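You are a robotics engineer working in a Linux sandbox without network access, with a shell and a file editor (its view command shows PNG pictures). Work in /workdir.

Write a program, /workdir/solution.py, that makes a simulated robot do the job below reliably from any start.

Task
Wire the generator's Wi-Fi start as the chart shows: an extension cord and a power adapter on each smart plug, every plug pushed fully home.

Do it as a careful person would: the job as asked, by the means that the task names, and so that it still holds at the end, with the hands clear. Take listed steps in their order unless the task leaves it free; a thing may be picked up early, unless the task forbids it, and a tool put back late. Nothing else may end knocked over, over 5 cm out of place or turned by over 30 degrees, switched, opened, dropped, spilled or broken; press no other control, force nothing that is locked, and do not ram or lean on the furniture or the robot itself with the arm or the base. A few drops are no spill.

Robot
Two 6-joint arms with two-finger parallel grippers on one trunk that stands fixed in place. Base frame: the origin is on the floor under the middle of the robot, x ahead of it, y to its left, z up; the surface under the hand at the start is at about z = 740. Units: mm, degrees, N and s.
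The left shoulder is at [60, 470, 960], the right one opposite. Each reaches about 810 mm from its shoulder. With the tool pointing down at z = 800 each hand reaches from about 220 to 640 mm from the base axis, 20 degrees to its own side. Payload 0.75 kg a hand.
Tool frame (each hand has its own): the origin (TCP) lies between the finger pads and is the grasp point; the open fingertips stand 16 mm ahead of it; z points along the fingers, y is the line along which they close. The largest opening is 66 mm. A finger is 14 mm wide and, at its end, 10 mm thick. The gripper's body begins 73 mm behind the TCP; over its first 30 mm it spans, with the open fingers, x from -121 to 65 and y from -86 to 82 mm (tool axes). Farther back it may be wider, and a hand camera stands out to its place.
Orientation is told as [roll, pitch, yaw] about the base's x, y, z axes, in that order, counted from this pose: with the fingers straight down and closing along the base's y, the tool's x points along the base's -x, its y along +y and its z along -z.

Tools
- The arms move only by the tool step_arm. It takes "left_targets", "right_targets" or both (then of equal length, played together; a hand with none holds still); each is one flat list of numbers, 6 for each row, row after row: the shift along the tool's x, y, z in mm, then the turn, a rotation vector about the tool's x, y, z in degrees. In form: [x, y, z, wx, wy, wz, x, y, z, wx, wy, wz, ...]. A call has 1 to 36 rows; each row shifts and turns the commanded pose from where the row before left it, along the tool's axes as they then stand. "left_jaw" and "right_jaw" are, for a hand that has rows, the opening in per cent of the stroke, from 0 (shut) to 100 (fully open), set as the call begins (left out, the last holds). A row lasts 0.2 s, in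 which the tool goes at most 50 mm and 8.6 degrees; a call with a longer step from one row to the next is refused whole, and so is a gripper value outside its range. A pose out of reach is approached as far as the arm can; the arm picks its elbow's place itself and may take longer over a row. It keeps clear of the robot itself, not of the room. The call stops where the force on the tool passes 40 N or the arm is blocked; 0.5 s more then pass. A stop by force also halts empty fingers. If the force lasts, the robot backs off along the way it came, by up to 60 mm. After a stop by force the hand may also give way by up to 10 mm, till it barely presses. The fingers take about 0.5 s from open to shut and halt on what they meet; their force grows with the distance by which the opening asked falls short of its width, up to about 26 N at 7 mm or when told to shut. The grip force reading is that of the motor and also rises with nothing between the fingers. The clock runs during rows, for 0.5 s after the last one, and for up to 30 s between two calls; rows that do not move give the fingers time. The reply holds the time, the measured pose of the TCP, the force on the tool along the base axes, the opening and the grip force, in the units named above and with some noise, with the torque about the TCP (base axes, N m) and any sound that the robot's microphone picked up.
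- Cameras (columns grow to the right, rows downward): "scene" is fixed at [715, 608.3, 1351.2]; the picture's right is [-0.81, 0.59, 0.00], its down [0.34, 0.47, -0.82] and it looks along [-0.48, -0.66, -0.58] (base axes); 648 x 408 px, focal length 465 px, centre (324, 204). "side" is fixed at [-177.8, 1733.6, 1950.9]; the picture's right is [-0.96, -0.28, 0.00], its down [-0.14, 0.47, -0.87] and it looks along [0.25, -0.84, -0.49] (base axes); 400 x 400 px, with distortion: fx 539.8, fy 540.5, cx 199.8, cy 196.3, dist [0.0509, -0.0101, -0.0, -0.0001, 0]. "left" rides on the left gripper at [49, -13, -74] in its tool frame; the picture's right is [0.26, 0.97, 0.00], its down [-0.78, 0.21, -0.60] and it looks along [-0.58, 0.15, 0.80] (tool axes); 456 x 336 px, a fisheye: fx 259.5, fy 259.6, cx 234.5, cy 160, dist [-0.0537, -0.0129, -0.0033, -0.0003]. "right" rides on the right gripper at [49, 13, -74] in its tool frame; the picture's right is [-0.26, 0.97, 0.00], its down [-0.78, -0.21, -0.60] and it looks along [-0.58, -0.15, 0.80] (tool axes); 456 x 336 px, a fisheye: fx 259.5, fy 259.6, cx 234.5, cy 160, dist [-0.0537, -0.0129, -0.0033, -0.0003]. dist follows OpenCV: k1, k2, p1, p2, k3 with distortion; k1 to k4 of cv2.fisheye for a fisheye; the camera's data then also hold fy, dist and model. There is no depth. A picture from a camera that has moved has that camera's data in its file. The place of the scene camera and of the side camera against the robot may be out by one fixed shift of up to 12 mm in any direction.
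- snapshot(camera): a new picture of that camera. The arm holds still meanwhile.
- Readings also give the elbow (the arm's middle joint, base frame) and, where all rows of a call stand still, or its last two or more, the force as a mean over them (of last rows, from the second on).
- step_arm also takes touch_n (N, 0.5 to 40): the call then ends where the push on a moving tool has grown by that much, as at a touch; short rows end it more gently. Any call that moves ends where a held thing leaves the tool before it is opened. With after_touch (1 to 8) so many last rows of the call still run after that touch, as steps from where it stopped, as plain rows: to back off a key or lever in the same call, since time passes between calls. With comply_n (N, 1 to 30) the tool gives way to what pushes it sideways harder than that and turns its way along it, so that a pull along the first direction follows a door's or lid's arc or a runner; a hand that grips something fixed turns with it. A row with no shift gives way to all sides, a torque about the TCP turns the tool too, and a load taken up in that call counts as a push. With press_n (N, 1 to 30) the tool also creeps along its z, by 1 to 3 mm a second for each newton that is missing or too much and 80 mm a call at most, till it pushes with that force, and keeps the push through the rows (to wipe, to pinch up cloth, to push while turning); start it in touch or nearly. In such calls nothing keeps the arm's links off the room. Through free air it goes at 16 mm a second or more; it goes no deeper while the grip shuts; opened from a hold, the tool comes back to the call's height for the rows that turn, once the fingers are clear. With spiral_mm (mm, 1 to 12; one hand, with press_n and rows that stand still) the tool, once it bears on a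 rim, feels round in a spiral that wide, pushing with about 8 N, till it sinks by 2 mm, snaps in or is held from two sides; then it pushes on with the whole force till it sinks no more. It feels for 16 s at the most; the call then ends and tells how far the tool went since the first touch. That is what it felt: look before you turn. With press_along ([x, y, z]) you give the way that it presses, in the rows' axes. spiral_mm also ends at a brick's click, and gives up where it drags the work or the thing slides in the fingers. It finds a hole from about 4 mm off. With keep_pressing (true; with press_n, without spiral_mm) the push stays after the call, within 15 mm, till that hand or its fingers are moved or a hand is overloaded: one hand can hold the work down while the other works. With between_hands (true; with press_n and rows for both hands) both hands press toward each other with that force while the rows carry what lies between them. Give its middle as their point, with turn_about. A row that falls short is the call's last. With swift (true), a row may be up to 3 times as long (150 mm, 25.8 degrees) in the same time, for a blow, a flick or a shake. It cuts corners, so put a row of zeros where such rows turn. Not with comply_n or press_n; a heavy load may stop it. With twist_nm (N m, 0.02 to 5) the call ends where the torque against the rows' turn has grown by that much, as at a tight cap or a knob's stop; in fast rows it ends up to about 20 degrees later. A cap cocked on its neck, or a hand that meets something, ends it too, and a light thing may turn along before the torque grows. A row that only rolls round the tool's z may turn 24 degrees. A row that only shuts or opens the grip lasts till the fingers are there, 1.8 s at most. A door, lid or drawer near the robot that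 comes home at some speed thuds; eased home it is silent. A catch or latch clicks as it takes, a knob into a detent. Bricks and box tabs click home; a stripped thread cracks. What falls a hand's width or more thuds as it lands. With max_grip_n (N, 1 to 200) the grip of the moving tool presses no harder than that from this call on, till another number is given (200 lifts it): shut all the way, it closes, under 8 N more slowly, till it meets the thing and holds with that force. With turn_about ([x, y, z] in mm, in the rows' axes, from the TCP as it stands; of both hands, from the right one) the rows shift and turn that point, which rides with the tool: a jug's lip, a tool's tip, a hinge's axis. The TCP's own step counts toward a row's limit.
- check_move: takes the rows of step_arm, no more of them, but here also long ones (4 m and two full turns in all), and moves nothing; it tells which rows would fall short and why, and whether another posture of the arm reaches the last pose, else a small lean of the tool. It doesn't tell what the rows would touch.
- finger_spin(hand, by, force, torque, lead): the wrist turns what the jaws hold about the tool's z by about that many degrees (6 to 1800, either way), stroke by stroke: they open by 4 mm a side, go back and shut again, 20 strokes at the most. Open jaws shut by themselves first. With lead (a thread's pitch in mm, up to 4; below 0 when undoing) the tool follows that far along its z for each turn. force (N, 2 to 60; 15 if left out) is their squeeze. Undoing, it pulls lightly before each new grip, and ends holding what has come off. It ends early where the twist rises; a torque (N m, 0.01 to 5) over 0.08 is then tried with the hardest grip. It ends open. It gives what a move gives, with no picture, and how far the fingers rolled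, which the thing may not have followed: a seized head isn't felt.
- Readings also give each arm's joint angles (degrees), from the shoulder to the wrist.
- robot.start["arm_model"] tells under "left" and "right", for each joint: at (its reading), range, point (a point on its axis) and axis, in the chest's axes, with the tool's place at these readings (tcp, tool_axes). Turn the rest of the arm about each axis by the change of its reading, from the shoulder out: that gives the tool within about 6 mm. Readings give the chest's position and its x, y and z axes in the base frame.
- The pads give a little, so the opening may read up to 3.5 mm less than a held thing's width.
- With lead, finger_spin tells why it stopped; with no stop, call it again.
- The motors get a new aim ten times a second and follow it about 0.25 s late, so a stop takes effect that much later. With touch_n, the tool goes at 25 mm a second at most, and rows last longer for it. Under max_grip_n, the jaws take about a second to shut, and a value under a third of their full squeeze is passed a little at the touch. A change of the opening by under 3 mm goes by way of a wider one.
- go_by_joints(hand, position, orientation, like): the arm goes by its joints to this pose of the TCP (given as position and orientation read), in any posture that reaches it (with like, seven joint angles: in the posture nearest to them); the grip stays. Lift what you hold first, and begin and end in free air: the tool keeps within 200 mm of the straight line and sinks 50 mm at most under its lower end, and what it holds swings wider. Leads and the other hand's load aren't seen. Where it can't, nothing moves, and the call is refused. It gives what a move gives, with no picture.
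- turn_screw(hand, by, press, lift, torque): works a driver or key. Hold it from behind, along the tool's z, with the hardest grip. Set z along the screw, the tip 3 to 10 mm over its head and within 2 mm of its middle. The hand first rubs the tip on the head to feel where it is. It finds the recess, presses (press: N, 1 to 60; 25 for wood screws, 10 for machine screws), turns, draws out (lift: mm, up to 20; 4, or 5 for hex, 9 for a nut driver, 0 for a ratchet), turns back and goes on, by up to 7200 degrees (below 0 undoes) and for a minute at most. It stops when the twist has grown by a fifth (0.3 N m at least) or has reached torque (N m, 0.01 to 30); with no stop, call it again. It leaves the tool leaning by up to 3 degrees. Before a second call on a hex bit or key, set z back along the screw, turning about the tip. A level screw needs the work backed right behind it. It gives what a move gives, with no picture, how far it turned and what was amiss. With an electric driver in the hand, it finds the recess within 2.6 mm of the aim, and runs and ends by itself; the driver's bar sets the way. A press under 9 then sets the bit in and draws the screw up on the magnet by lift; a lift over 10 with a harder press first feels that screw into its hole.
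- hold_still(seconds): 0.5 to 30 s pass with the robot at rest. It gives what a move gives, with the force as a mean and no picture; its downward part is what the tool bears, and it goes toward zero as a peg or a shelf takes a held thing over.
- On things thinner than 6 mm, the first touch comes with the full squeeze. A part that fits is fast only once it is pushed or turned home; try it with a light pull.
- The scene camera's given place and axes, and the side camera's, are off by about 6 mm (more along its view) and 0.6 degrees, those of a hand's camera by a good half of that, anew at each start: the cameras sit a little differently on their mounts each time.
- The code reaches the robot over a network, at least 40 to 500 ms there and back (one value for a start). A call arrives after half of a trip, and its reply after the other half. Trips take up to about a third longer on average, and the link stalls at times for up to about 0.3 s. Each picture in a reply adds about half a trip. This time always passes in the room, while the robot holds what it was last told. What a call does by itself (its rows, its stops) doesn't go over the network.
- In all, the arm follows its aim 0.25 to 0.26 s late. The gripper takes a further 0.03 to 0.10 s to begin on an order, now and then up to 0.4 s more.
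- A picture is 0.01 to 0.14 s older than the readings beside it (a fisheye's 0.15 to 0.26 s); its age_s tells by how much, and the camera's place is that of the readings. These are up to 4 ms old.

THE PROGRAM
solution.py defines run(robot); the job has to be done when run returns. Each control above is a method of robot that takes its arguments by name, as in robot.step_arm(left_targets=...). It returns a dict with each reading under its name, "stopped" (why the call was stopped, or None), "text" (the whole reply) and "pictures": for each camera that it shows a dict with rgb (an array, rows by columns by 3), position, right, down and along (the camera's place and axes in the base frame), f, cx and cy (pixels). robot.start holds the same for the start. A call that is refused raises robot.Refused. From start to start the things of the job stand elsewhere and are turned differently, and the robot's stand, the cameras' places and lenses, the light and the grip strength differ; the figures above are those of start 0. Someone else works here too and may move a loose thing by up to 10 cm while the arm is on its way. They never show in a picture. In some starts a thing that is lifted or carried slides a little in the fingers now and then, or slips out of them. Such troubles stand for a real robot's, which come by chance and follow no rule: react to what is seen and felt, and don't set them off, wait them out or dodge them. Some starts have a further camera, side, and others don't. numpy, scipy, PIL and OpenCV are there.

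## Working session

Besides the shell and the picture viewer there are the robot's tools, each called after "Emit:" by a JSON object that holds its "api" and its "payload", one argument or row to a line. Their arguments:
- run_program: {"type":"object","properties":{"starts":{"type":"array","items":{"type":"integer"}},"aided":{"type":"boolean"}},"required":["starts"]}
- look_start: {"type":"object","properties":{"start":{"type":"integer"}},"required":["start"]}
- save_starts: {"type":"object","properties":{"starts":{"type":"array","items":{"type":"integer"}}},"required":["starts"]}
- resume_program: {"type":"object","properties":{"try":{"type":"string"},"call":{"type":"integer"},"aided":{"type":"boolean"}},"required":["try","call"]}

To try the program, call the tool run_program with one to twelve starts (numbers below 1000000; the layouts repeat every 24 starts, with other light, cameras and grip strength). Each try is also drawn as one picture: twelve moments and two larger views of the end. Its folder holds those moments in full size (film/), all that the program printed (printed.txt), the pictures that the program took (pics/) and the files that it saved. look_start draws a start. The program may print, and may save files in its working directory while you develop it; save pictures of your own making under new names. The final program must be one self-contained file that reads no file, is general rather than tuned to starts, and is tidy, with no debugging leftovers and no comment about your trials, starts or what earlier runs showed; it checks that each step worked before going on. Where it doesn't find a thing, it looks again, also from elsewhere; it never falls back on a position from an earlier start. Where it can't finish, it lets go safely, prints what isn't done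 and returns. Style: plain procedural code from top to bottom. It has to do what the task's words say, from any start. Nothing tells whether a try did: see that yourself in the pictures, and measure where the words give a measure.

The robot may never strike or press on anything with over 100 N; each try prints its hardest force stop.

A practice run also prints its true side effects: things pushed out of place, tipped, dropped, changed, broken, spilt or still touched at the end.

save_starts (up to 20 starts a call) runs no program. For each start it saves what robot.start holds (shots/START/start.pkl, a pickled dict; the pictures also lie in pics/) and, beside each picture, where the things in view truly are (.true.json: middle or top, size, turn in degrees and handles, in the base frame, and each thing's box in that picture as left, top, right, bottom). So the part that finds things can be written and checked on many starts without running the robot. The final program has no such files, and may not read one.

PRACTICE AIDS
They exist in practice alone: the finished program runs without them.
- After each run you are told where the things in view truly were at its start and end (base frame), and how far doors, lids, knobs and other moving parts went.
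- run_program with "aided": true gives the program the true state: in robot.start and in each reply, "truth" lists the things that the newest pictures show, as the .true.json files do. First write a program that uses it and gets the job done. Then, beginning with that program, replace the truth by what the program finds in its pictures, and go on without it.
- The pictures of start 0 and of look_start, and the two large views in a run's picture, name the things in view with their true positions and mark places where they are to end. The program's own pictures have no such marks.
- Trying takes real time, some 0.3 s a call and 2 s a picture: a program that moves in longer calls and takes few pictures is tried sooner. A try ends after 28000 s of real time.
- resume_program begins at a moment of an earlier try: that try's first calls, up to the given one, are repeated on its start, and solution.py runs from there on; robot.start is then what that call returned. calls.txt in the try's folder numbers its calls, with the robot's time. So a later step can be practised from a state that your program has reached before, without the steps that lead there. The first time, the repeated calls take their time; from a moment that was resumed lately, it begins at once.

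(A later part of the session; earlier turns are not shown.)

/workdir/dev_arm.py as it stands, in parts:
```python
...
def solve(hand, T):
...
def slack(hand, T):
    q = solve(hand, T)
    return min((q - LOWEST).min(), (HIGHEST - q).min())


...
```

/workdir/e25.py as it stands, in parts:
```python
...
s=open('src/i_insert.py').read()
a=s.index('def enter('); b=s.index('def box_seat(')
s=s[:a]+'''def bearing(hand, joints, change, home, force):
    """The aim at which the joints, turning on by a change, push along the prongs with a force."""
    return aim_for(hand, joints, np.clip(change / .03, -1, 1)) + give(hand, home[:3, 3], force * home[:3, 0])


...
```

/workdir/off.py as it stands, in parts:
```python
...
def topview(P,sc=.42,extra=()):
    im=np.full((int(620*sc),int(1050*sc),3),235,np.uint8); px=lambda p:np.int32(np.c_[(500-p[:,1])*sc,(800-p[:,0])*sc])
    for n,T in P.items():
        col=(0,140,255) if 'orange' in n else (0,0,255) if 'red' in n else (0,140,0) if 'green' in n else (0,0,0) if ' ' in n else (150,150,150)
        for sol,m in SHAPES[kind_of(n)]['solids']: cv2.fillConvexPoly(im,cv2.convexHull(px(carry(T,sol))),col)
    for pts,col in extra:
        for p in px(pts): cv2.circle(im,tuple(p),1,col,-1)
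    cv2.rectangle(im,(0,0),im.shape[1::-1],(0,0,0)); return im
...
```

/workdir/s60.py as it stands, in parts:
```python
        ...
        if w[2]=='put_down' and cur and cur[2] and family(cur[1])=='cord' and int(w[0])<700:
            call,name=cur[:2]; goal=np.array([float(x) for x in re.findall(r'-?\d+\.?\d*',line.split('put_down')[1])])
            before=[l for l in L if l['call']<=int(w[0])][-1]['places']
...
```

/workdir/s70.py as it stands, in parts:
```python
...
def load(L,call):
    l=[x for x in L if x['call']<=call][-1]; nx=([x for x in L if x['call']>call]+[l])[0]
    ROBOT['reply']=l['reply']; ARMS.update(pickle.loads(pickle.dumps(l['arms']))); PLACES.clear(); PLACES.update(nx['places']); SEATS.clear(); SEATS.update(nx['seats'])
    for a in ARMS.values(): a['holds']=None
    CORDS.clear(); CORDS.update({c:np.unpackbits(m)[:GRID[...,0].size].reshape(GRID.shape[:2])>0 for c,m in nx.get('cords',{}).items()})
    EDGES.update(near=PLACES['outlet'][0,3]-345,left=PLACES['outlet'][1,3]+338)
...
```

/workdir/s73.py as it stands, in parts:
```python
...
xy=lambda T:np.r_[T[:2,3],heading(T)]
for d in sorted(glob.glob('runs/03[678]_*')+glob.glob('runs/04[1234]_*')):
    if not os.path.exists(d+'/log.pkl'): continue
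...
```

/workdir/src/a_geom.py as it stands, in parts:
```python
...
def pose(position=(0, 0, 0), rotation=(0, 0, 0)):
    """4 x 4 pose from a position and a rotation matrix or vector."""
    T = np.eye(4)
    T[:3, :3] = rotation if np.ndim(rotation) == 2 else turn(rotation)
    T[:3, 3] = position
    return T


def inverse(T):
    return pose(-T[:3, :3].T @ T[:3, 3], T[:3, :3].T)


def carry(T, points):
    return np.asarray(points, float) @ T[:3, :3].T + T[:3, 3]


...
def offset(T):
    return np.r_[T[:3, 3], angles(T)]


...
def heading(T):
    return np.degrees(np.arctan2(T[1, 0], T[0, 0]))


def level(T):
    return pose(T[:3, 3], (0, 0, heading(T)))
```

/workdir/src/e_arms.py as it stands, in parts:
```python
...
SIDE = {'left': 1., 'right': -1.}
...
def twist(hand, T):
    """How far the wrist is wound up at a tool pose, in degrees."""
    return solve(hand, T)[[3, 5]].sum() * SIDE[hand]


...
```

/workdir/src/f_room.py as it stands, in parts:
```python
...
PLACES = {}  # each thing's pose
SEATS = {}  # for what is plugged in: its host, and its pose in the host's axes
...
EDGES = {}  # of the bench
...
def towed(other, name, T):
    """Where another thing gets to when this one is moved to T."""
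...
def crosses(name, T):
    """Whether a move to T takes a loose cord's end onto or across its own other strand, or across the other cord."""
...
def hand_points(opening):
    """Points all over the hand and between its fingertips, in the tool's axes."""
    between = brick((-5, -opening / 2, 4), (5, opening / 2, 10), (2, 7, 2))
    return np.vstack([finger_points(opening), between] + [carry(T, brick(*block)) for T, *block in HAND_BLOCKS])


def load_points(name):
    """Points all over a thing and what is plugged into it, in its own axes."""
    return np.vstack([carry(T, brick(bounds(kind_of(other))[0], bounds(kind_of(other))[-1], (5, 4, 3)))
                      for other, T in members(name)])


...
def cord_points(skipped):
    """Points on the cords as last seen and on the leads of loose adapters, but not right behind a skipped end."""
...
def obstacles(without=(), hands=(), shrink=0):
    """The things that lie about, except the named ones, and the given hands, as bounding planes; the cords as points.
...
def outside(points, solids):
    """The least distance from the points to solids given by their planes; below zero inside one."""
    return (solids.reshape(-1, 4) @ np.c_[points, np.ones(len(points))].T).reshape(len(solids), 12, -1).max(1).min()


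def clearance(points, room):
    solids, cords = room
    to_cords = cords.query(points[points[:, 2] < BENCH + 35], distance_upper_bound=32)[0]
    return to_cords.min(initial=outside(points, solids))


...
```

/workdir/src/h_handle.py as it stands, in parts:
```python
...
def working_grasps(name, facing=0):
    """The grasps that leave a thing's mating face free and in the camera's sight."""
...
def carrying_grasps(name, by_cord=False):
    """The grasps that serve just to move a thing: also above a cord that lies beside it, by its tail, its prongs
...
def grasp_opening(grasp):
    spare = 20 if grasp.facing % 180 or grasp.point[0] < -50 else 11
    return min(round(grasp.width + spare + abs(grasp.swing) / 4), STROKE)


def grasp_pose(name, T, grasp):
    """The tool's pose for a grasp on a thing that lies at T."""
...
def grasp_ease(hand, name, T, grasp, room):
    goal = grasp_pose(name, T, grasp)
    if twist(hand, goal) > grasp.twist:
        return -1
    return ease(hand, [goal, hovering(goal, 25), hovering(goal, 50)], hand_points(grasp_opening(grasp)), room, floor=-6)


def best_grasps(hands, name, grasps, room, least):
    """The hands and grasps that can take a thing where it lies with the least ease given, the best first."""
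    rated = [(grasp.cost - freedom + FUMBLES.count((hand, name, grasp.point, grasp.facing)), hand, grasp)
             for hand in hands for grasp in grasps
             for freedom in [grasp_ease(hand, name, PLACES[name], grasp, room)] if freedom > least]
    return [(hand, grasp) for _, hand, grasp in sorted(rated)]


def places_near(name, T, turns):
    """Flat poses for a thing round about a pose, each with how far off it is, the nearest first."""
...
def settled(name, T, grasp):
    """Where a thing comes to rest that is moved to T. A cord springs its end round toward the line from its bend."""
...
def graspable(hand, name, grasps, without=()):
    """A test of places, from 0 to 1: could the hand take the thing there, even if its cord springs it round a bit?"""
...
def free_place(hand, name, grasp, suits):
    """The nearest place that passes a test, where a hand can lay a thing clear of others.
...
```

```bash
cd /workdir && cat s70.py; cat > s80.py <<'E'
__name__='x'; exec(open('s70.py').read())
B=lambda T:'%d,%d/%d'%(*T[:2,3],heading(T))
L=pickle.load(open('runs/044_start227/log.pkl','rb'))['log']; load(L,427)
print(EDGES)
name='green plug'
print({n:B(T) for n,T in PLACES.items() if 'green' in n or 'START a' in n})
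for sh in (0,6,10):
  room=obstacles([name],shrink=sh)
  for g in working_grasps(name)[:7]+working_grasps(name)[14:21]:
    goal=grasp_pose(name,PLACES[name],g); pts=carry(goal,hand_points(grasp_opening(g)))
    sol,cords=room
    d=[outside(pts,s[None]) for s in sol]
    print(sh,g.swing,g.tilt,'tw %.0f slack %.0f'%(twist('left',goal),slack(solve('left',goal))),'solid %d %.1f'%(np.argmin(d),min(d)),'all %.1f'%clearance(pts,room),'ease %.2f'%grasp_ease('left',name,PLACES[name],g,room))
print([n for n in PLACES if n!=name])
T=pose((399,-111,750),(0,0,-85)); print(B(towed('green socket','green plug',T)) if 0 else '')
E
python3 s80.py; grep -n "put_down\|glance" runs/044_start227/trace.txt | sed -n 1,30p | cut -c1-120
```

```text
exec(open('off.py').read())
import re,os
fake(0); out=[]
def load(L,call):
    l=[x for x in L if x['call']<=call][-1]; nx=([x for x in L if x['call']>call]+[l])[0]
    ROBOT['reply']=l['reply']; ARMS.update(pickle.loads(pickle.dumps(l['arms']))); PLACES.clear(); PLACES.update(nx['places']); SEATS.clear(); SEATS.update(nx['seats'])
    for a in ARMS.values(): a['holds']=None
    CORDS.clear(); CORDS.update({c:np.unpackbits(m)[:GRID[...,0].size].reshape(GRID.shape[:2])>0 for c,m in nx.get('cords',{}).items()})
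    EDGES.update(near=PLACES['outlet'][0,3]-345,left=PLACES['outlet'][1,3]+338)
if __name__=='__main__':
  for d in sorted(glob.glob('runs/03[678]_*')+glob.glob('runs/04[123]_*')):
    if not os.path.exists(d+'/log.pkl'): continue
    L=pickle.load(open(d+'/log.pkl','rb'))['log']; tr=open(d+'/trace.txt').read().split('\n'); s=int(d.split('start')[1])
    for i,t in enumerate(tr):
        m=re.match(r'\s*(\d+)\s+\d+\s+rearrange left ((green|orange) (plug|socket))',t)
        if not m: continue
        call,name=int(m[1]),m[2]; load(L,call); T=PLACES[name]
        what=next((re.search(r'take (\w)\w+ (.*?) G\(\((-?[\d.]+)',u) for u in tr[i:] if ' take ' in u),None)
        nxt=next((u for u in tr[i+1:] if re.search(r'rearrange left %s|take left %s .* True|TROUBLE'%(name,name),u)),'')
        res='again' if 'rearrange' in nxt else 'ok' if 'take' in nxt else 'TROUBLE'
        room=obstacles([name]); empty=(room[0][-3:],KDTree(np.zeros((1,3))))
        G=lambda sw,tilt:Grasp((-14,0),26.6,0,sw,tilt,2.,0,50)
        def first(room,least): return next((sw for sw in sorted(range(-40,41,4),key=abs) if any(grasp_ease('left',name,T,G(sw,t),room)>least for t in (35,32,39,43,29.5))),None)
        out.append((d,call,name,res))
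        print('%2d %s %3d %-13s at %4d,%4d/%4d z%d up%.1f | swing needed %5s tight %5s empty %5s | %s -> %s'%(s%24,d[5:].replace('_start',' ').ljust(7),call,name,*T[:2,3],heading(T),T[2,3],abs(T[2,2]),first(room,.15),first(obstacles([name],shrink=8),0),first(empty,.15),what and ' '.join(what.groups()),res),flush=True)
{'near': np.float64(255.849528019398), 'left': np.float64(540.7125377808516)}
{'green smart plug': '310,27/72', 'green socket': '310,27/-107', 'green plug': '352,-8/-114', 'START adapter': '299,-8/72'}
0 0 35 tw -126 slack 19 solid 1 -4.7 all -4.7 ease -0.67
0 4 35 tw -130 slack 20 solid 1 -5.9 all -5.9 ease -0.79
0 -4 35 tw -123 slack 18 solid 1 -4.8 all -4.8 ease -0.68
0 9 35 tw -134 slack 22 solid 1 -7.8 all -7.8 ease -0.98
0 -9 35 tw -119 slack 16 solid 2 -9.1 all -9.1 ease -1.11
0 15 35 tw -139 slack 23 solid 1 -8.6 all -8.6 ease -1.06
0 -15 35 tw -114 slack 14 solid 2 -12.4 all -12.4 ease -1.44
0 0 39 tw -126 slack 19 solid 1 -4.5 all -4.5 ease -0.65
0 4 39 tw -130 slack 20 solid 1 -6.1 all -6.1 ease -0.81
0 -4 39 tw -123 slack 17 solid 1 -4.7 all -4.7 ease -0.67
0 9 39 tw -134 slack 21 solid 1 -7.8 all -7.8 ease -0.98
0 -9 39 tw -119 slack 15 solid 2 -9.3 all -9.3 ease -1.13
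0 15 39 tw -139 slack 23 solid 1 -9.6 all -9.6 ease -1.16
0 -15 39 tw -115 slack 13 solid 2 -14.3 all -14.3 ease -1.63
6 0 35 tw -126 slack 19 solid 1 1.3 all 1.3 ease -0.07
6 4 35 tw -130 slack 20 solid 1 0.1 all 0.1 ease -0.19
6 -4 35 tw -123 slack 18 solid 1 1.2 all 1.2 ease -0.08
6 9 35 tw -134 slack 22 solid 1 -1.8 all -1.8 ease -0.38
6 -9 35 tw -119 slack 16 solid 2 -3.1 all -3.1 ease -0.51
6 15 35 tw -139 slack 23 solid 1 -2.6 all -2.6 ease -0.46
6 -15 35 tw -114 slack 14 solid 2 -6.4 all -6.4 ease -0.84
6 0 39 tw -126 slack 19 solid 1 1.5 all 1.5 ease -0.05
6 4 39 tw -130 slack 20 solid 1 -0.1 all -0.1 ease -0.21
6 -4 39 tw -123 slack 17 solid 1 1.3 all 1.3 ease -0.07
6 9 39 tw -134 slack 21 solid 1 -1.8 all -1.8 ease -0.38
6 -9 39 tw -119 slack 15 solid 2 -3.3 all -3.3 ease -0.53
6 15 39 tw -139 slack 23 solid 3 -4.2 all -4.2 ease -0.62
6 -15 39 tw -115 slack 13 solid 2 -8.3 all -8.3 ease -1.03
10 0 35 tw -126 slack 19 solid 3 3.8 all 3.8 ease 0.18
10 4 35 tw -130 slack 20 solid 3 1.5 all 1.5 ease -0.05
10 -4 35 tw -123 slack 18 solid 3 5.1 all 5.1 ease 0.31
10 9 35 tw -134 slack 22 solid 3 -0.8 all -0.8 ease -0.28
10 -9 35 tw -119 slack 16 solid 2 0.9 all 0.9 ease -0.11
10 15 35 tw -139 slack 23 solid 3 -2.0 all -2.0 ease -0.40
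10 -15 35 tw -114 slack 14 solid 2 -2.4 all -2.4 ease -0.44
10 0 39 tw -126 slack 19 solid 3 2.2 all 2.2 ease 0.02
10 4 39 tw -130 slack 20 solid 3 0.5 all 0.5 ease -0.15
10 -4 39 tw -123 slack 17 solid 3 5.2 all 5.2 ease 0.32
10 9 39 tw -134 slack 21 solid 3 -0.9 all -0.9 ease -0.29
10 -9 39 tw -119 slack 15 solid 4 -0.7 all -0.7 ease -0.27
10 15 39 tw -139 slack 23 solid 3 -4.2 all -4.2 ease -0.62
10 -15 39 tw -115 slack 13 solid 4 -7.6 all -7.6 ease -0.96
['chart', 'green smart plug', 'red smart plug', 'green socket', 'orange socket', 'orange plug', 'START adapter', 'STOP adapter', 'START barrel', 'STOP barrel', 'outlet', 'relay']

12:  18    61       glance right START barrel [ 447.4 -152.   746.4] 0 200
59:  46   121       glance right STOP barrel [ 532.2 -290.4  746.4] 0 200
73:  55   146       put_down right [ 410. -337.  746.]/95
77:  59   156       glance right STOP barrel [ 413.3 -349.6  747.3] 0 200
125:  89   220      glance left green smart plug [464.6 -88.  755.5] 0 200
126:  89   220      glance left green smart plug [464.6 -88.  755.5] -50 270
132:  92   234        glance right green smart plug [463.1 -86.7 755.5] 0 200
141: 101   253      put_down right [440. -68. 756.]/103
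146: 106   266      glance left green smart plug [441.8 -88.7 755.7] 0 200
147: 106   266      glance left green smart plug [441.8 -88.7 755.7] -50 270
153: 109   278       glance right START adapter [ 399.2 -195.5  755. ] 0 200
171: 120   297       glance left green smart plug [442.6 -87.8 755.5] 0 200
172: 120   297       glance left green smart plug [442.6 -87.8 755.5] -50 270
227: 158   375    put_down left [402. -94. 756.]/114
235: 162   384      glance left green socket [304.   -6.6 750.5] 0 200
241: 165   392       glance right green smart plug [ 408.6 -111.6  755.3] 0 200
259: 176   412       glance left green socket [303.7  -6.9 750.5] 0 200
321: 207   468   glance left green plug [350.9 -46.6 750.4]
324: 208   472    put_down right [312.  43. 756.]/84
332: 213   486      glance left red smart plug [549.6 -71.1 755.5] 0 200
333: 213   486      glance left red smart plug [549.6 -71.1 755.5] -50 270
339: 216   500        glance right red smart plug [548.6 -70.3 755.5] 0 200
348: 225   521      put_down right [484. -32. 756.]/110
353: 230   534      glance left red smart plug [488.5 -51.9 755.7] 0 200
354: 230   534      glance left red smart plug [488.5 -51.9 755.7] -50 270
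360: 233   546       glance right STOP adapter [ 478.7 -299.8  755. ] 0 200
381: 246   567       glance left red smart plug [488.2 -50.9 755.5] 0 200
382: 246   567       glance left red smart plug [488.2 -50.9 755.5] -50 270
450: 296   664    put_down left [440. -14. 756.]/114
458: 300   673      glance left orange socket [482.1 113.6 750.5] 0 200
```

```bash
cd /workdir && cat > s81.py <<'E'
__name__='x'; exec(open('s70.py').read())
B=lambda T:'%4d,%4d/%4d'%(*T[:2,3],heading(T))
for d in sorted(glob.glob('runs/03[678]_*')+glob.glob('runs/04[1234]_*')):
    if not os.path.exists(d+'/log.pkl'): continue
    L=pickle.load(open(d+'/log.pkl','rb'))['log']; tr=open(d+'/trace.txt').read().split('\n')
    for i,t in enumerate(tr):
        m=re.match(r'\s*(\d+)\s+\d+\s+take (\w+) (green|orange) plug G\(\((-?[\d.]+).* False',t)
        if not m: continue
        call,col=int(m[1]),m[3]; sm='green smart plug' if col=='green' else 'red smart plug'
        p=next((u for u in tr[i+1:i+60] if 'put_down' in u or 'TROUBLE' in u),'TROUBLE')
        if 'TROUBLE' in p: continue
        c2=int(p.split()[0]); a=[l for l in L if l['call']<=c2][-1]
        if col+' socket' not in a['seats']: continue
        v=[float(x) for x in re.findall(r'-?\d+\.?\d*',p.split('put_down')[1])]
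        nxt=[l for l in L if l['call']>c2]
        stop=next((int(u.split()[0]) for u in tr[i+1:] if ' take ' in u),9999)
        b=[l for l in nxt if l['call']<=stop+2]
        if not b: continue
        b=b[-1]; P,Q=a['places'],b['places']; near=P['outlet'][0,3]-345
        mv=offset(inverse(level(P[col+' plug']))@level(Q[col+' plug']))[[0,1,5]]
        so=inverse(level(P[col+' plug']))@level(P[col+' socket']); sd=offset(inverse(level(P[col+' socket']))@level(Q[col+' socket']))[[0,1,5]]
        seen=not np.allclose(P[sm],Q[sm])
        print(d[5:].replace('_start',' ').ljust(7),col[0],m[4].rjust(4),'plug',B(P[col+' plug']),'moved %4d %4d %4d'%tuple(mv),'| sock at %4d %4d edge %3d'%(*so[:2,3],P[sm][0,3]-near),'moved %4d %4d %4d  dx %d'%(*sd,Q[sm][0,3]-P[sm][0,3]) if seen else 'unseen')
E
python3 s81.py
```

```text
036 48  g  -40 plug  386,  53/-110 moved  -17  -42   -8 | sock at   -1 -108 edge  82 moved  -22    2    4  dx 15
036 48  g  -40 plug  353,  87/-119 moved  -62 -132  -39 | sock at    7  -55 edge  98 unseen
036 52  g  -14 plug  369,  52/ -55 moved    4   -1  -12 | sock at   -5  -78 edge  46 moved    0    3   -6  dx 2
037 58  o -105 plug  575, 137/ -54 moved  -43  -19   -3 | sock at   -8 -133 edge 210 moved  -13   -4   12  dx -6
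037 58  o  -40 plug  533, 160/ -58 moved  -51    2   18 | sock at   27 -108 edge 203 unseen
037 58  g  -75 plug  420, 137/-115 moved  -23 -117  -29 | sock at    5  -35 edge 133 unseen
037 58  g  -40 plug  324, 211/-141 moved    1  -74  -17 | sock at  -15   84 edge 136 unseen
037 58  g  -75 plug  278, 264/-158 moved  -66    0    6 | sock at  -63  142 edge 136 unseen
037 58  g  -40 plug  340, 287/-150 moved  -29    0   18 | sock at   21  139 edge 136 unseen
037 61  o  -14 plug  521,  86/ -94 moved   -2   18    8 | sock at    3  -81 edge 182 moved    0   -1    1  dx -1
037 61  g  -40 plug  354,  18/ -74 moved   11   37    1 | sock at    3  -52 edge  47 moved    0    0    0  dx 0
037 63  o  -14 plug  523, 296/   2 moved    0   20  -10 | sock at -211 -219 edge  75 unseen
037 63  g  -14 plug  481, 263/ -69 moved   40  -19   -9 | sock at   -5 -119 edge 118 unseen
037 63  o  -14 plug  520, 317/  -5 moved   -4 -157   14 | sock at -170 -269 edge  75 unseen
037 63  o  -14 plug  493, 156/  -8 moved   -4  -64  -24 | sock at -156 -112 edge  75 unseen
037 63  o  -14 plug  481,  92/ -33 moved -247   70  -44 | sock at -117 -108 edge  75 unseen
037 64  g  -40 plug  479, -72/ -92 moved  -54 -111   -5 | sock at    1  -55 edge 163 moved  -51  -11   18  dx -10
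037 64  g -105 plug  369, -15/ -97 moved    8  -57    0 | sock at   -1   43 edge 152 moved  -16  -43    6  dx -46
037 64  g   13 plug  313, -14/ -97 moved  -32  124   30 | sock at   -4   53 edge 105 moved    2    0    1  dx 1
037 79  o  -14 plug  543, -54/ -71 moved  -79  -66   20 | sock at    1  -70 edge 269 unseen
037 79  o  -75 plug  455,   0/ -51 moved  -53   36   12 | sock at   75  -30 edge 269 unseen
037 79  o  -40 plug  451,  66/ -38 moved  -26   79    2 | sock at  110  -97 edge 269 unseen
037 79  o  -40 plug  479, 145/ -36 moved  -21   46    9 | sock at  130 -181 edge 269 unseen
037 79  o  -40 plug  490, 196/ -26 moved  -36   58    9 | sock at  112 -250 edge 269 unseen
037 79  o  -14 plug  484, 265/ -17 moved   -2   36    7 | sock at   97 -330 edge 269 unseen
037 79  o  -14 plug  494, 301/ -10 moved   56  -34  -18 | sock at   53 -376 edge 269 unseen
037 79  g  -40 plug  357, -82/ -39 moved   -8   19  -12 | sock at  -18  -71 edge  90 moved    0    8  -16  dx 5
037 79  g  -40 plug  363, -61/ -51 moved  -19   29    4 | sock at    8  -82 edge  95 unseen
037 79  g  -40 plug  375, -27/ -47 moved  -29   73   17 | sock at   18 -114 edge  95 unseen
037 79  g  -14 plug  410,  43/ -29 moved  -10   11    2 | sock at  -13 -194 edge  95 unseen
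037 79  g  -14 plug  409,  58/ -26 moved    2   50   -9 | sock at  -15 -205 edge  95 unseen
037 79  g  -14 plug  434, 101/ -36 moved  -12   47   17 | sock at   24 -255 edge  95 moved  -60   22  -14  dx -12
037 79  g  -14 plug  451,  48/ -46 moved    5   -3   -5 | sock at  -35 -188 edge  83 unseen
037 81  g  -40 plug  339, -65/ -82 moved   21   40   -6 | sock at  -15  -49 edge  82 unseen
037 83  o  -75 plug  566, 105/ -32 moved  -14    8    1 | sock at  -21 -148 edge 212 unseen
037 83  o  -40 plug  557, 120/ -31 moved   16  -65  -19 | sock at   -8 -155 edge 212 moved   -1   -6    7  dx -6
037 83  g  -75 plug  347,-117/ -90 moved    0   40    0 | sock at    9  -40 edge  51 unseen
038 103 g  -14 plug  324, -49/ -50 moved   31   20  -30 | sock at   -5  -68 edge  60 moved    1   15  -24  dx 13
038 106 o  -14 plug  568, 117/ -57 moved   -1  -46  -10 | sock at  -21 -148 edge 179 moved    0    0    0  dx 0
038 111 o  -40 plug  583, 146/ -17 moved  -63  -42  -24 | sock at  -66 -118 edge 236 moved  -35  -17   16  dx -21
038 111 o   -6 plug  512, 122/ -40 moved  -60   59    3 | sock at  -13  -60 edge 214 moved  -64    7    0  dx -18
038 112 o  -14 plug  389,-139/-111 moved    7  -65   -5 | sock at  -50   82 edge 224 moved    8  -32   24  dx -32
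038 112 g   13 plug  435, 144/-129 moved   28  -23   10 | sock at  -15   73 edge 242 moved   -3  -24   12  dx -23
038 116 o  -14 plug  520,  95/-116 moved -118 -121  -12 | sock at   32  -58 edge 193 moved  -97  -19   19  dx 22
038 116 g  -14 plug  424, 169/-162 moved   76  -81    9 | sock at   40   -7 edge 123 moved   20  -30   27  dx -37
038 116 g  -40 plug  328, 226/-154 moved   10  -60  -35 | sock at   10   64 edge  86 unseen
038 117 o  -14 plug  541,  -3/ -94 moved  -44  -23   28 | sock at   11 -111 edge 176 moved   -5   -8   28  dx -5
038 117 g  -40 plug  352,  64/ -89 moved  -25   43   15 | sock at    4  -36 edge  63 moved   -2   -1    2  dx -1
038 117 o  -40 plug  523, 154/  91 moved  168  181  -46 | sock at -151  103 edge 171 unseen
038 117 g  -14 plug  445, 196/-147 moved   39   92    6 | sock at   84   13 edge 128 unseen
038 117 o  -14 plug  368, 255/   3 moved  -31  -62  -23 | sock at   37 -258 edge 171 unseen
038 117 g  -40 plug  438,  11/ 173 moved  101  -75  -16 | sock at  107   43 edge  74 unseen
038 119 o  -14 plug  432, 147/ -80 moved   45    9   -5 | sock at    0 -140 edge  86 unseen
038 119 g   13 plug  334,  46/-120 moved   24  -33   15 | sock at  -13   63 edge 189 moved  -14  -29   18  dx -29
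041 127 g  -14 plug  348,-146/ -48 moved    7   28  -16 | sock at  -22  -86 edge  62 moved    2   12  -23  dx 11
041 130 o   -6 plug  581, 128/ -60 moved   19  -57   -7 | sock at   -7 -148 edge 194 moved    3    0    5  dx 0
041 130 g  -40 plug  371, 110/-119 moved   25   43   10 | sock at   17  -50 edge  65 unseen
041 131 o  -14 plug  545,  85/ -80 moved  -72 -108  -13 | sock at    7  -75 edge 217 moved  -58   -8   17  dx -8
041 140 o  -14 plug  522,  83/-103 moved  -15   19   31 | sock at    5  -74 edge 189 moved    0   -3   15  dx -3
041 141 o  -14 plug  516,  56/ -94 moved   13    6    7 | sock at   20  -57 edge 204 unseen
041 141 o  -40 plug  508,  43/ -95 moved  -59   -8   34 | sock at    6  -55 edge 199 moved   -1  -11   18  dx -11
041 141 g  -40 plug  384,  77/ -83 moved  -11  -11    0 | sock at    0  -81 edge  50 moved   -1   -1    3  dx -1
041 143 o  -14 plug  528,  30/ -75 moved   30  -14   -8 | sock at   10  -95 edge 235 unseen
042 146 g  -14 plug  395,  18/ -80 moved   22   12  -14 | sock at   12  -74 edge  67 unseen
042 155 o  -14 plug  622,  77/ -31 moved    0  -76  -13 | sock at  -17 -179 edge 256 moved   -5   -1    1  dx -3
042 155 g  -40 plug  354,-132/ -91 moved  -19   40    0 | sock at    7  -40 edge  57 unseen
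042 160 o  -14 plug  478,-172/ -43 moved   -5   22   -4 | sock at  -60 -184 edge  47 unseen
042 160 o  -14 plug  489,-152/ -47 moved  -14  -21    5 | sock at  -40 -210 edge  47 moved    1   -1    1  dx -1
042 160 o  -14 plug  462,-158/ -42 moved  -27   80   19 | sock at  -41 -185 edge  45 unseen
042 160 o  -14 plug  495, -83/ -24 moved  -66   -7    1 | sock at  -98 -244 edge  45 unseen
042 160 g  -14 plug  554,  58/ -73 moved -135  -39    0 | sock at -104 -209 edge  63 unseen
042 160 o  -14 plug  432, -62/ -20 moved  -37   54   14 | sock at  -46 -235 edge  45 unseen
042 160 o  -14 plug  416,   4/  -5 moved    2   57    4 | sock at  -83 -280 edge  45 unseen
042 160 g  -14 plug  467, 193/ -82 moved  -44   52   15 | sock at  -22 -107 edge  97 moved    0    0   -2  dx 0
043 178 o  -14 plug  545, 144/  39 moved  -27  -22  -10 | sock at -189  -87 edge 202 moved  232  -29    0  dx -42
043 178 o  -14 plug  539, 109/  29 moved  -52   14    4 | sock at -296 -274 edge 159 unseen
043 184 o  -40 plug  367,-161/-101 moved  -88   48    3 | sock at    3  -47 edge  59 unseen
043 184 g  -40 plug  446,  98/ -90 moved  -23  -43   -1 | sock at  -43 -130 edge  55 unseen
043 192 g  -14 plug  365, -21/ -89 moved   13   10   25 | sock at    1  -76 edge  86 moved   40   -2   13  dx -7
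043 192 g  -14 plug  376, -32/ -64 moved   82  104  -10 | sock at  -13  -98 edge  79 moved   -2    7  -26  dx 7
043 192 o  -40 plug  492,   0/ -65 moved   20 -118  -38 | sock at -174 -135 edge  94 unseen
043 202 o  -40 plug  551, 181/  -2 moved  -12  -62  -13 | sock at  -47 -217 edge 241 moved   -3   -2    5  dx -4
043 202 o  -14 plug  531, 121/ -12 moved  -39  -97  -23 | sock at -147 -254 edge  77 unseen
043 202 o  -14 plug  471,  35/ -37 moved   21   70    5 | sock at  -35 -187 edge  77 unseen
043 202 o  -14 plug  531,  79/ -30 moved   27   -6   -5 | sock at  -83 -251 edge  77 unseen
043 202 o  -14 plug  552,  59/ -36 moved   11  -49  -14 | sock at  -86 -254 edge  77 unseen
043 202 g   13 plug  404,  25/-118 moved    8  -37   -6 | sock at   -7   60 edge 208 moved   -2   -1    0  dx -1
043 208 o  -40 plug  381, -79/ -66 moved  -14   -5   -1 | sock at    0  -68 edge  58 moved    0    0    0  dx 0
044 216 g  -40 plug  440, -38/ -99 moved  -11  -43   -5 | sock at    9 -112 edge 125 moved  -13    1    1  dx 6
044 223 g  -14 plug  316, -62/ -50 moved   21   -5  -49 | sock at   -8  -59 edge  56 moved    8   21  -35  dx 22
044 223 g  -40 plug  325, -82/ -99 moved   12   44    9 | sock at   11  -36 edge  79 unseen
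044 226 o  -14 plug  554, 178/   8 moved  -18  -79  -19 | sock at -147 -125 edge 175 moved  156   37   36  dx 17
044 226 o  -14 plug  547,  96/ -11 moved  -40  -26   -3 | sock at  -55 -238 edge 193 moved  -17    0    7  dx -9
044 226 o  -14 plug  533, 100/ -21 moved   11    7  -14 | sock at -107  -33 edge 168 moved    4   70   16  dx 66
044 226 o  -14 plug  548, 102/ -35 moved  -53   60  -21 | sock at  -39  -50 edge 234 unseen
044 226 o  -40 plug  541, 178/ -57 moved  -17  -10    1 | sock at   50  -95 edge 234 unseen
044 226 g  -40 plug  410,  90/-115 moved  -14   27   10 | sock at    0  -43 edge 118 moved   -2    1   -1  dx 2
044 227 o  -14 plug  563,  81/ -47 moved    4  -60  -13 | sock at  -20 -148 edge 183 moved    0    0    0  dx 0
044 227 g  -40 plug  352,  -8/-114 moved   63  106   64 | sock at  -14  -52 edge  54 unseen
044 227 g  -14 plug  422,-109/ -50 moved    9  -16   -8 | sock at -176    1 edge  54 unseen
044 229 g  -70 plug  338,  -9/-112 moved   41   72    3 | sock at    9  -22 edge  56 unseen
044 237 o  -14 plug  569,  59/ -49 moved    3  -23   -2 | sock at    4 -172 edge 191 moved    0    0    0  dx 0
```

```bash
cd /workdir && cat > s82.py <<'E'
__name__='x'; exec(open('s70.py').read())
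B=lambda T:'%d,%d/%d'%(*T[:2,3],heading(T))
L=pickle.load(open('runs/044_start227/log.pkl','rb'))['log']; load(L,425)
name='green plug'; hand='left'
cv2.imwrite('v/b.png',topview(PLACES,1.2,[(cord_points([]),(200,0,0))]))
working=working_grasps(name); within=graspable(hand,name,working[:1])
room=obstacles([name]); body=load_points(name)
for mover,grasp in best_grasps(SIDE,name,carrying_grasps(name),room,0)[:12:2]:
  T=free_place(mover,name,grasp,lambda T: not crosses(name,T) and within(T)); print(grasp[:5],None if T is None else B(T))
grasp=best_grasps(SIDE,name,carrying_grasps(name),room,0)[1][1]
for way,T in places_near(name,PLACES[name],(0,15,-15,30)):
    if way>75: break
    rest=settled(name,T,grasp)
    if T[0,3]>PLACES[name][0,3]+10:
        pts=carry(grasp_pose(name,rest,working[0]),hand_points(38)); k=np.argmin(room[1].query(pts)[0])
        print('%.0f'%way,B(T),B(rest),'gap %.0f'%clearance(carry(rest,body),room),'within',within(rest),'ease work %.2f'%grasp_ease(hand,name,rest,working[0],room),'solid %.0f'%outside(pts,room[0]),hand_points(38)[k].round(),'carry %.2f'%grasp_ease(hand,name,T,grasp,room))
E
python3 s82.py
```

```text
((-40, 0), 17, 180, 0, -43) 398,-110/-84
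((-40, 0), 17, 180, 0, -35) 401,-50/-69
((-40, 0), 17, 180, 0, -24) 401,-50/-69
((-40, 0), 17, 0, -12, 24) 401,-50/-69
((-40, 0), 17, 180, 12, -43) 352,-109/-114
((-40, 0), 17, 180, 12, -35) 372,10/-114
20 372,-9/-114 374,-10/-111 gap 30 within False ease work -0.27 solid -1 [-107.   10.  -85.] carry -0.02
28 372,-29/-114 375,-30/-109 gap 37 within False ease work -0.86 solid -7 [-112.   10.  -95.] carry -0.19
28 372,10/-114 373,9/-112 gap 22 within 0.6666666666666666 ease work 0.61 solid 8 [-102.    0.  -75.] carry 0.07
35 369,-7/-129 378,-13/-113 gap 34 within False ease work -0.70 solid -5 [-107.   21.  -85.] carry -0.56
35 375,-10/-99 368,-8/-109 gap 25 within False ease work 0.20 solid 4 [-107.  -10.  -85.] carry 0.93
40 392,-9/-114 396,-11/-108 gap 22 within False ease work -0.21 solid -0 [-102.   21.  -75.] carry -0.57
43 369,-27/-129 379,-34/-112 gap 32 within False ease work -1.14 solid -9 [-112.   21.  -95.] carry -1.06
43 375,-30/-99 369,-29/-107 gap 32 within False ease work 0.01 solid 2 [-112.    0.  -95.] carry 0.77
43 369,12/-129 377,6/-115 gap 27 within False ease work 0.13 solid 3 [-102.   10.  -75.] carry -0.57
43 375,9/-99 367,11/-110 gap 17 within False ease work 0.10 solid 3 [-102.  -10.  -75.] carry 1.00
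45 372,-49/-114 376,-51/-108 gap 38 within False ease work -0.87 solid -7 [-123.   10. -116.] carry -1.05
45 372,30/-114 372,30/-114 gap 17 within False ease work 0.28 solid 5 [-102.  -10.  -75.] carry 0.34
45 392,-29/-114 397,-31/-106 gap 20 within False ease work -1.15 solid -10 [-112.   21.  -95.] carry -0.56
45 392,10/-114 395,9/-109 gap 16 within False ease work -0.37 solid -2 [-102.   10.  -75.] carry -0.41
50 378,-10/-84 363,-9/-107 gap 20 within False ease work -0.18 solid 0 [-107.  -21.  -85.] carry 0.15
55 389,-7/-129 400,-14/-110 gap 15 within False ease work -0.65 solid -5 [-102.   31.  -75.] carry -0.65
55 395,-10/-99 391,-9/-106 gap 29 within False ease work 0.00 solid 2 [-102.   10.  -75.] carry -0.03
57 392,-49/-114 398,-51/-105 gap 34 within False ease work -1.14 solid -9 [-117.   21. -106.] carry -1.06
57 392,30/-114 394,29/-111 gap 19 within False ease work -0.37 solid -2 [-102.    0.  -75.] carry -0.77
58 378,-30/-84 364,-29/-105 gap 26 within False ease work -0.12 solid 1 [-112.  -10.  -95.] carry -0.14
58 378,9/-84 362,11/-108 gap 12 within False ease work -0.34 solid -1 [-102.  -21.  -75.] carry 0.15
60 369,-47/-129 380,-54/-110 gap 40 within False ease work -1.13 solid -9 [-123.   21. -116.] carry -1.05
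60 375,-50/-99 370,-49/-106 gap 38 within False ease work -0.05 solid 1 [-123.    0. -116.] carry 0.84
60 369,32/-129 376,27/-116 gap 22 within False ease work 0.19 solid 4 [-102.    0.  -75.] carry -0.38
60 375,29/-99 366,31/-112 gap 12 within False ease work 0.48 solid 7 [-102.  -21.  -75.] carry 1.00
60 389,-27/-129 401,-34/-108 gap 19 within False ease work -1.15 solid -10 [-112.   31.  -95.] carry -0.56
60 395,-30/-99 392,-29/-104 gap 27 within False ease work -1.15 solid -9 [-112.   10.  -95.] carry 0.10
60 389,12/-129 399,5/-111 gap 16 within False ease work -0.66 solid -5 [-102.   21.  -75.] carry -0.90
60 395,9/-99 389,10/-107 gap 24 within False ease work 0.01 solid 2 [-102.    0.  -75.] carry -0.01
60 412,-9/-114 418,-11/-104 gap 3 within False ease work -0.66 solid -5 [-102.   31.  -75.] carry -1.41
63 372,-69/-114 377,-71/-106 gap 51 within False ease work -0.58 solid -4 [-128.   10. -126.] carry -1.04
63 372,50/-114 371,50/-116 gap 12 within 0.6666666666666666 ease work 0.50 solid 7 [-102.  -10.  -75.] carry 0.35
63 412,-29/-114 419,-32/-103 gap 11 within False ease work -0.96 solid -8 [-107.   31.  -85.] carry -0.65
63 412,10/-114 417,8/-106 gap 5 within False ease work -1.19 solid -10 [-102.   21.  -75.] carry -1.42
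70 398,-10/-84 385,-9/-103 gap 30 within False ease work 0.31 solid 5 [-102.  -10.  -75.] carry 0.91
72 389,-47/-129 402,-55/-107 gap 35 within False ease work -1.14 solid -9 [-117.   31. -106.] carry -1.06
72 395,-50/-99 393,-50/-103 gap 33 within False ease work -1.14 solid -9 [-117.   10. -106.] carry -0.18
72 389,32/-129 398,26/-113 gap 12 within False ease work -0.39 solid -2 [-102.   10.  -75.] carry -0.79
72 395,29/-99 388,30/-109 gap 26 within False ease work -0.23 solid -0 [-102.  -10.  -75.] carry 0.02
72 392,-69/-114 399,-72/-103 gap 51 within False ease work -1.04 solid -8 [-128.   21. -126.] carry -1.05
72 392,50/-114 393,49/-112 gap 21 within False ease work -0.49 solid -3 [-102.    0.  -75.] carry -0.60
72 412,-49/-114 420,-52/-101 gap 29 within False ease work -1.15 solid -9 [-117.   31. -106.] carry -0.88
72 412,30/-114 416,28/-107 gap -1 within False ease work -1.15 solid -9 [-102.   21.  -75.] carry -1.52
75 378,-50/-84 365,-49/-104 gap 31 within False ease work 0.17 solid 4 [-102.   31.  -75.] carry -0.22
75 378,29/-84 361,31/-110 gap 7 within False ease work 0.02 solid 2 [-102.  -31.  -75.] carry 0.57
75 398,-30/-84 386,-29/-102 gap 34 within False ease work -0.14 solid 1 [-112.    0.  -95.] carry 0.87
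75 398,9/-84 384,10/-105 gap 31 within False ease work 0.28 solid 5 [-102.  -10.  -75.] carry 1.00
75 409,-7/-129 423,-15/-106 gap -4 within False ease work -0.66 solid -5 [-102.   31.  -75.] carry -1.04
75 415,-10/-99 413,-10/-102 gap 10 within False ease work -0.58 solid -4 [-102.   21.  -75.] carry -0.85
```

View /workdir/v/b.png

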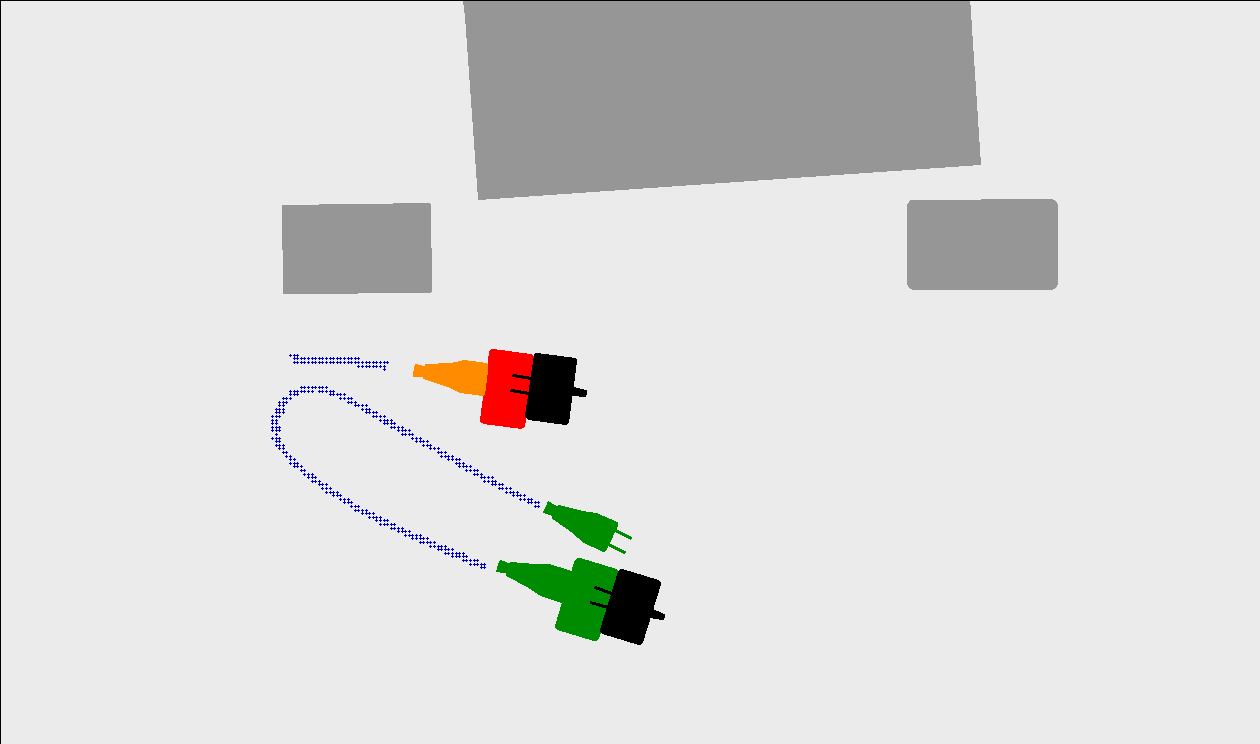

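```bash
cd /workdir && cat > s83.py <<'E'
__name__='x'; exec(open('s70.py').read())
B=lambda T:'%4d,%4d/%4d'%(*T[:2,3],heading(T))
X=[];Y=[]
for d in sorted(glob.glob('runs/03[678]_*')+glob.glob('runs/04[1234]_*')):
    if not os.path.exists(d+'/log.pkl'): continue
    L=pickle.load(open(d+'/log.pkl','rb'))['log']; tr=open(d+'/trace.txt').read().split('\n')
    for i,t in enumerate(tr):
        m=re.match(r'\s*(\d+)\s+\d+\s+take (\w+) (green|orange) plug G\(\((-?[\d.]+).* False',t)
        if not m: continue
        call,col=int(m[1]),m[3]; sm='green smart plug' if col=='green' else 'red smart plug'
        p=next((u for u in tr[i+1:i+60] if 'put_down' in u or 'TROUBLE' in u),'TROUBLE')
        if 'TROUBLE' in p: continue
        c2=int(p.split()[0]); a=[l for l in L if l['call']<=c2][-1]
        if col+' socket' not in a['seats']: continue
        v=[float(x) for x in re.findall(r'-?\d+\.?\d*',p.split('put_down')[1])]
        nxt=[l for l in L if l['call']>c2]
        stop=next((int(u.split()[0]) for u in tr[i+1:] if ' take ' in u),9999)
        b=[l for l in nxt if l['call']<=stop+2]
        if not b: continue
        b=b[-1]; P,Q=a['places'],b['places']; near=P['outlet'][0,3]-345
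        PLACES.clear(); PLACES.update(P); SEATS.clear()
        T=pose(v[:3],(0,0,v[3])); pr=towed(col+' socket',col+' plug',T)
        mv=offset(inverse(level(P[col+' plug']))@T)[[0,1,5]]
        so=inverse(level(P[col+' plug']))@level(P[col+' socket']); sd=offset(inverse(level(P[col+' socket']))@level(Q[col+' socket']))[[0,1,5]]
        pd=offset(inverse(level(P[col+' socket']))@level(pr))[[0,1,5]]
        seen=not np.allclose(P[sm],Q[sm]); c=lambda S:carry(S,(37,0,0))[0]-near
        if seen or c(P[col+' socket'])<70: print(d[5:].replace('_start',' ').ljust(7),col[0],'plan %4d %4d %4d'%tuple(mv),'side %4d'%so[1,3],'| edge %3d pred %3d'%(c(P[col+' socket']),c(pr)),'actual %3d'%c(Q[col+' socket']) if seen else '','| pred %4d %4d %4d'%tuple(pd),'moved %4d %4d %4d'%tuple(sd) if seen else '')
E
python3 s83.py
```

```text
036 48  g plan  -30  -29   13 side -108 | edge  59 pred  58 actual  77 | pred    1   -9   14 moved  -22    2    4
036 52  g plan   -2   -6  -29 side  -78 | edge  64 pred  72 actual  63 | pred    0   18  -14 moved    0    3   -6
037 58  o plan  -53  -38  -15 side -133 | edge 215 pred 217 actual 216 | pred   -2   -1    7 moved  -13   -4   12
037 61  o plan   -2   25   29 side  -81 | edge 175 pred 170 actual 175 | pred   22   -7   11 moved    0   -1    1
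037 61  g plan   11   37    0 side  -52 | edge  59 pred  59 actual  58 | pred    0    4   -7 moved    0    0    0
037 63  o plan   -3   10  -44 side -219 | edge  67 pred   0  | pred   21  -67    6 
037 63  o plan   -4 -158   14 side -269 | edge  67 pred   9  | pred  130  -15  -25 
037 63  o plan  -10  -65  -14 side -112 | edge  67 pred  36  | pred   31  -17  -12 
037 63  o plan -248   68  -43 side -108 | edge  67 pred   1  | pred   15  -80   26 
037 64  g plan  -58 -120    1 side  -55 | edge 162 pred 169 actual 163 | pred  -13  -11   27 moved  -51  -11   18
037 64  g plan    6  -59    0 side   43 | edge 163 pred 141 actual 120 | pred  -28  -18    5 moved  -16  -43    6
037 64  g plan  -34  122   31 side   53 | edge 120 pred 223 actual 123 | pred   60   74   18 moved    2    0    1
037 79  g plan  -45    9  -44 side  -71 | edge 118 pred 140 actual 115 | pred   -3   47  -14 moved    0    8  -16
037 79  g plan  -38   41  -29 side -255 | edge 115 pred 149 actual  94 | pred  -45   59   14 moved  -60   22  -14
037 83  o plan   12  -67  -30 side -155 | edge 226 pred 203 actual 224 | pred   29  -28  -13 moved   -1   -6    7
037 83  g plan    1   40    0 side  -40 | edge  54 pred  57  | pred   -7    7   -6 
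038 103 g plan   21   20  -45 side  -68 | edge  80 pred  97 actual  78 | pred    8   34  -27 moved    1   15  -24
038 106 o plan   -5  -43    0 side -148 | edge 186 pred 179 actual 185 | pred   19  -13    4 moved    0    0    0
038 111 o plan  -58  -43  -30 side -118 | edge 240 pred 202 actual 228 | pred   30  -37   -7 moved  -35  -17   16
038 111 o plan  -74   37  -46 side  -60 | edge 228 pred 253 actual 211 | pred   -1   32   -6 moved  -64    7    0
038 112 o plan    1  -60   15 side   82 | edge 223 pred 187 actual 206 | pred  -37  -44   10 moved    8  -32   24
038 112 g plan   26  -26   14 side   73 | edge 239 pred 228 actual 223 | pred  -10  -19   12 moved   -3  -24   12
038 116 o plan -116 -124    0 side  -58 | edge 177 pred 224 actual 213 | pred  -49    3   35 moved  -97  -19   19
038 116 g plan   73 -102    0 side   -7 | edge 103 pred  77 actual  82 | pred   27  -26   19 moved   20  -30   27
038 117 o plan  -44  -13   44 side -111 | edge 162 pred 159 actual 174 | pred   20  -12   25 moved   -5   -8   28
038 117 g plan  -41   40    0 side  -36 | edge  66 pred  83 actual  66 | pred  -37   20    0 moved   -2   -1    2
038 117 g plan  126  -64   11 side   43 | edge  63 pred  36  | pred  -48  -54   18 
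038 119 g plan   21  -31   15 side   63 | edge 190 pred 175 actual 172 | pred  -12  -22   12 moved  -14  -29   18
041 127 g plan  -20   31  -45 side  -86 | edge  83 pred 122 actual  81 | pred   -6   62  -16 moved    2   12  -23
041 130 o plan   15  -54    0 side -148 | edge 193 pred 173 actual 197 | pred   38  -19    0 moved    3    0    5
041 130 g plan   71   38    0 side  -50 | edge  52 pred  14  | pred   44  -13  -16 
041 131 o plan -118 -104  -14 side  -75 | edge 216 pred 226 actual 219 | pred  -12   -5   23 moved  -58   -8   17
041 140 o plan   -9   29   45 side  -74 | edge 184 pred 190 actual 190 | pred   43   -3   23 moved    0   -3   15
041 141 o plan  -64    2   44 side  -55 | edge 202 pred 194 actual 201 | pred  -11  -23   27 moved   -1  -11   18
041 141 g plan  -23  -21  -15 side  -81 | edge  49 pred  57 actual  49 | pred   -6    8   -1 moved   -1   -1    3
042 155 o plan  -33  -73  -44 side -179 | edge 272 pred 243 actual 269 | pred   19  -37   -6 moved   -5   -1    1
042 155 g plan  -20   38    0 side  -40 | edge  59 pred  69  | pred  -22   14   -3 
042 160 o plan  -30   20  -43 side -184 | edge  48 pred  78  | pred   -9   27    5 
042 160 o plan  -73  -23  -44 side -210 | edge  48 pred  34 actual  47 | pred    4  -19    9 moved    1   -1    1
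042 160 o plan  -40   70  -14 side -185 | edge  47 pred  97  | pred  -59   45   11 
042 160 o plan  -84  -22  -44 side -244 | edge  47 pred  -5  | pred   16  -61   10 
042 160 g plan -139  -41    0 side -209 | edge  52 pred  81  | pred  -36   -1   30 
042 160 o plan  -42   43  -29 side -235 | edge  47 pred  52  | pred   -4   -3   14 
042 160 o plan   -7   52  -30 side -280 | edge  47 pred  42  | pred    1  -14   14 
042 160 g plan  -52   47    0 side -107 | edge  95 pred 123 actual  94 | pred  -50   23    3 moved    0    0   -2
043 178 o plan  -43  -26  -44 side  -87 | edge 200 pred 106 actual 158 | pred   40  -78  -20 moved  232  -29    0
043 184 o plan  -89   46    4 side  -47 | edge  53 pred  97  | pred  -74   26    7 
043 184 g plan   -5  -40    0 side -130 | edge  52 pred  46  | pred    9   -9    6 
043 192 g plan   -1    8   45 side  -76 | edge  82 pred  88 actual  83 | pred   41   -5   25 moved   40   -2   13
043 192 g plan   70   91  -30 side  -98 | edge  83 pred 137 actual  74 | pred  -26   73  -25 moved   -2    7  -26
043 202 o plan  -18  -62  -14 side -217 | edge 263 pred 260 actual 261 | pred   29  -24    0 moved   -3   -2    5
043 202 g plan    4  -45    0 side   60 | edge 211 pred 197 actual 210 | pred  -25  -13    2 moved   -2   -1    0
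043 208 o plan  -28  -14  -14 side  -68 | edge  70 pred  78 actual  70 | pred  -11   12   -1 moved    0    0    0
044 216 g plan  -12  -42    0 side -112 | edge 111 pred 102 actual 118 | pred    9   -9    6 moved  -13    1    1
044 223 g plan    5    5  -60 side  -59 | edge  76 pred  88 actual  77 | pred   22   22  -33 moved    8   21  -35
044 226 o plan  -21  -85  -28 side -125 | edge 170 pred 116 actual 211 | pred   41  -36  -21 moved  156   37   36
044 226 o plan  -56  -34  -14 side -238 | edge 211 pred 209 actual 206 | pred    4  -11   11 moved  -17    0    7
044 226 o plan   13   -2  -45 side  -33 | edge 158 pred 184 actual 235 | pred    2   37  -16 moved    4   70   16
044 226 g plan  -34   30   14 side  -43 | edge 105 pred 119 actual 106 | pred  -24    0    7 moved   -2    1   -1
044 227 o plan    2  -59  -15 side -148 | edge 199 pred 194 actual 199 | pred   16  -12   -1 moved    0    0    0
044 227 g plan   74   85   29 side  -52 | edge  43 pred  18  | pred   88    0    1 
044 227 g plan  -18   34  -42 side    1 | edge  43 pred 115  | pred -108   66  -56 
044 229 g plan   51   89   14 side  -22 | edge  50 pred  30  | pred   46   -4  -11 
044 237 o plan    0  -30  -14 side -172 | edge 198 pred 193 actual 198 | pred    9   -5   -1 moved    0    0    0
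```

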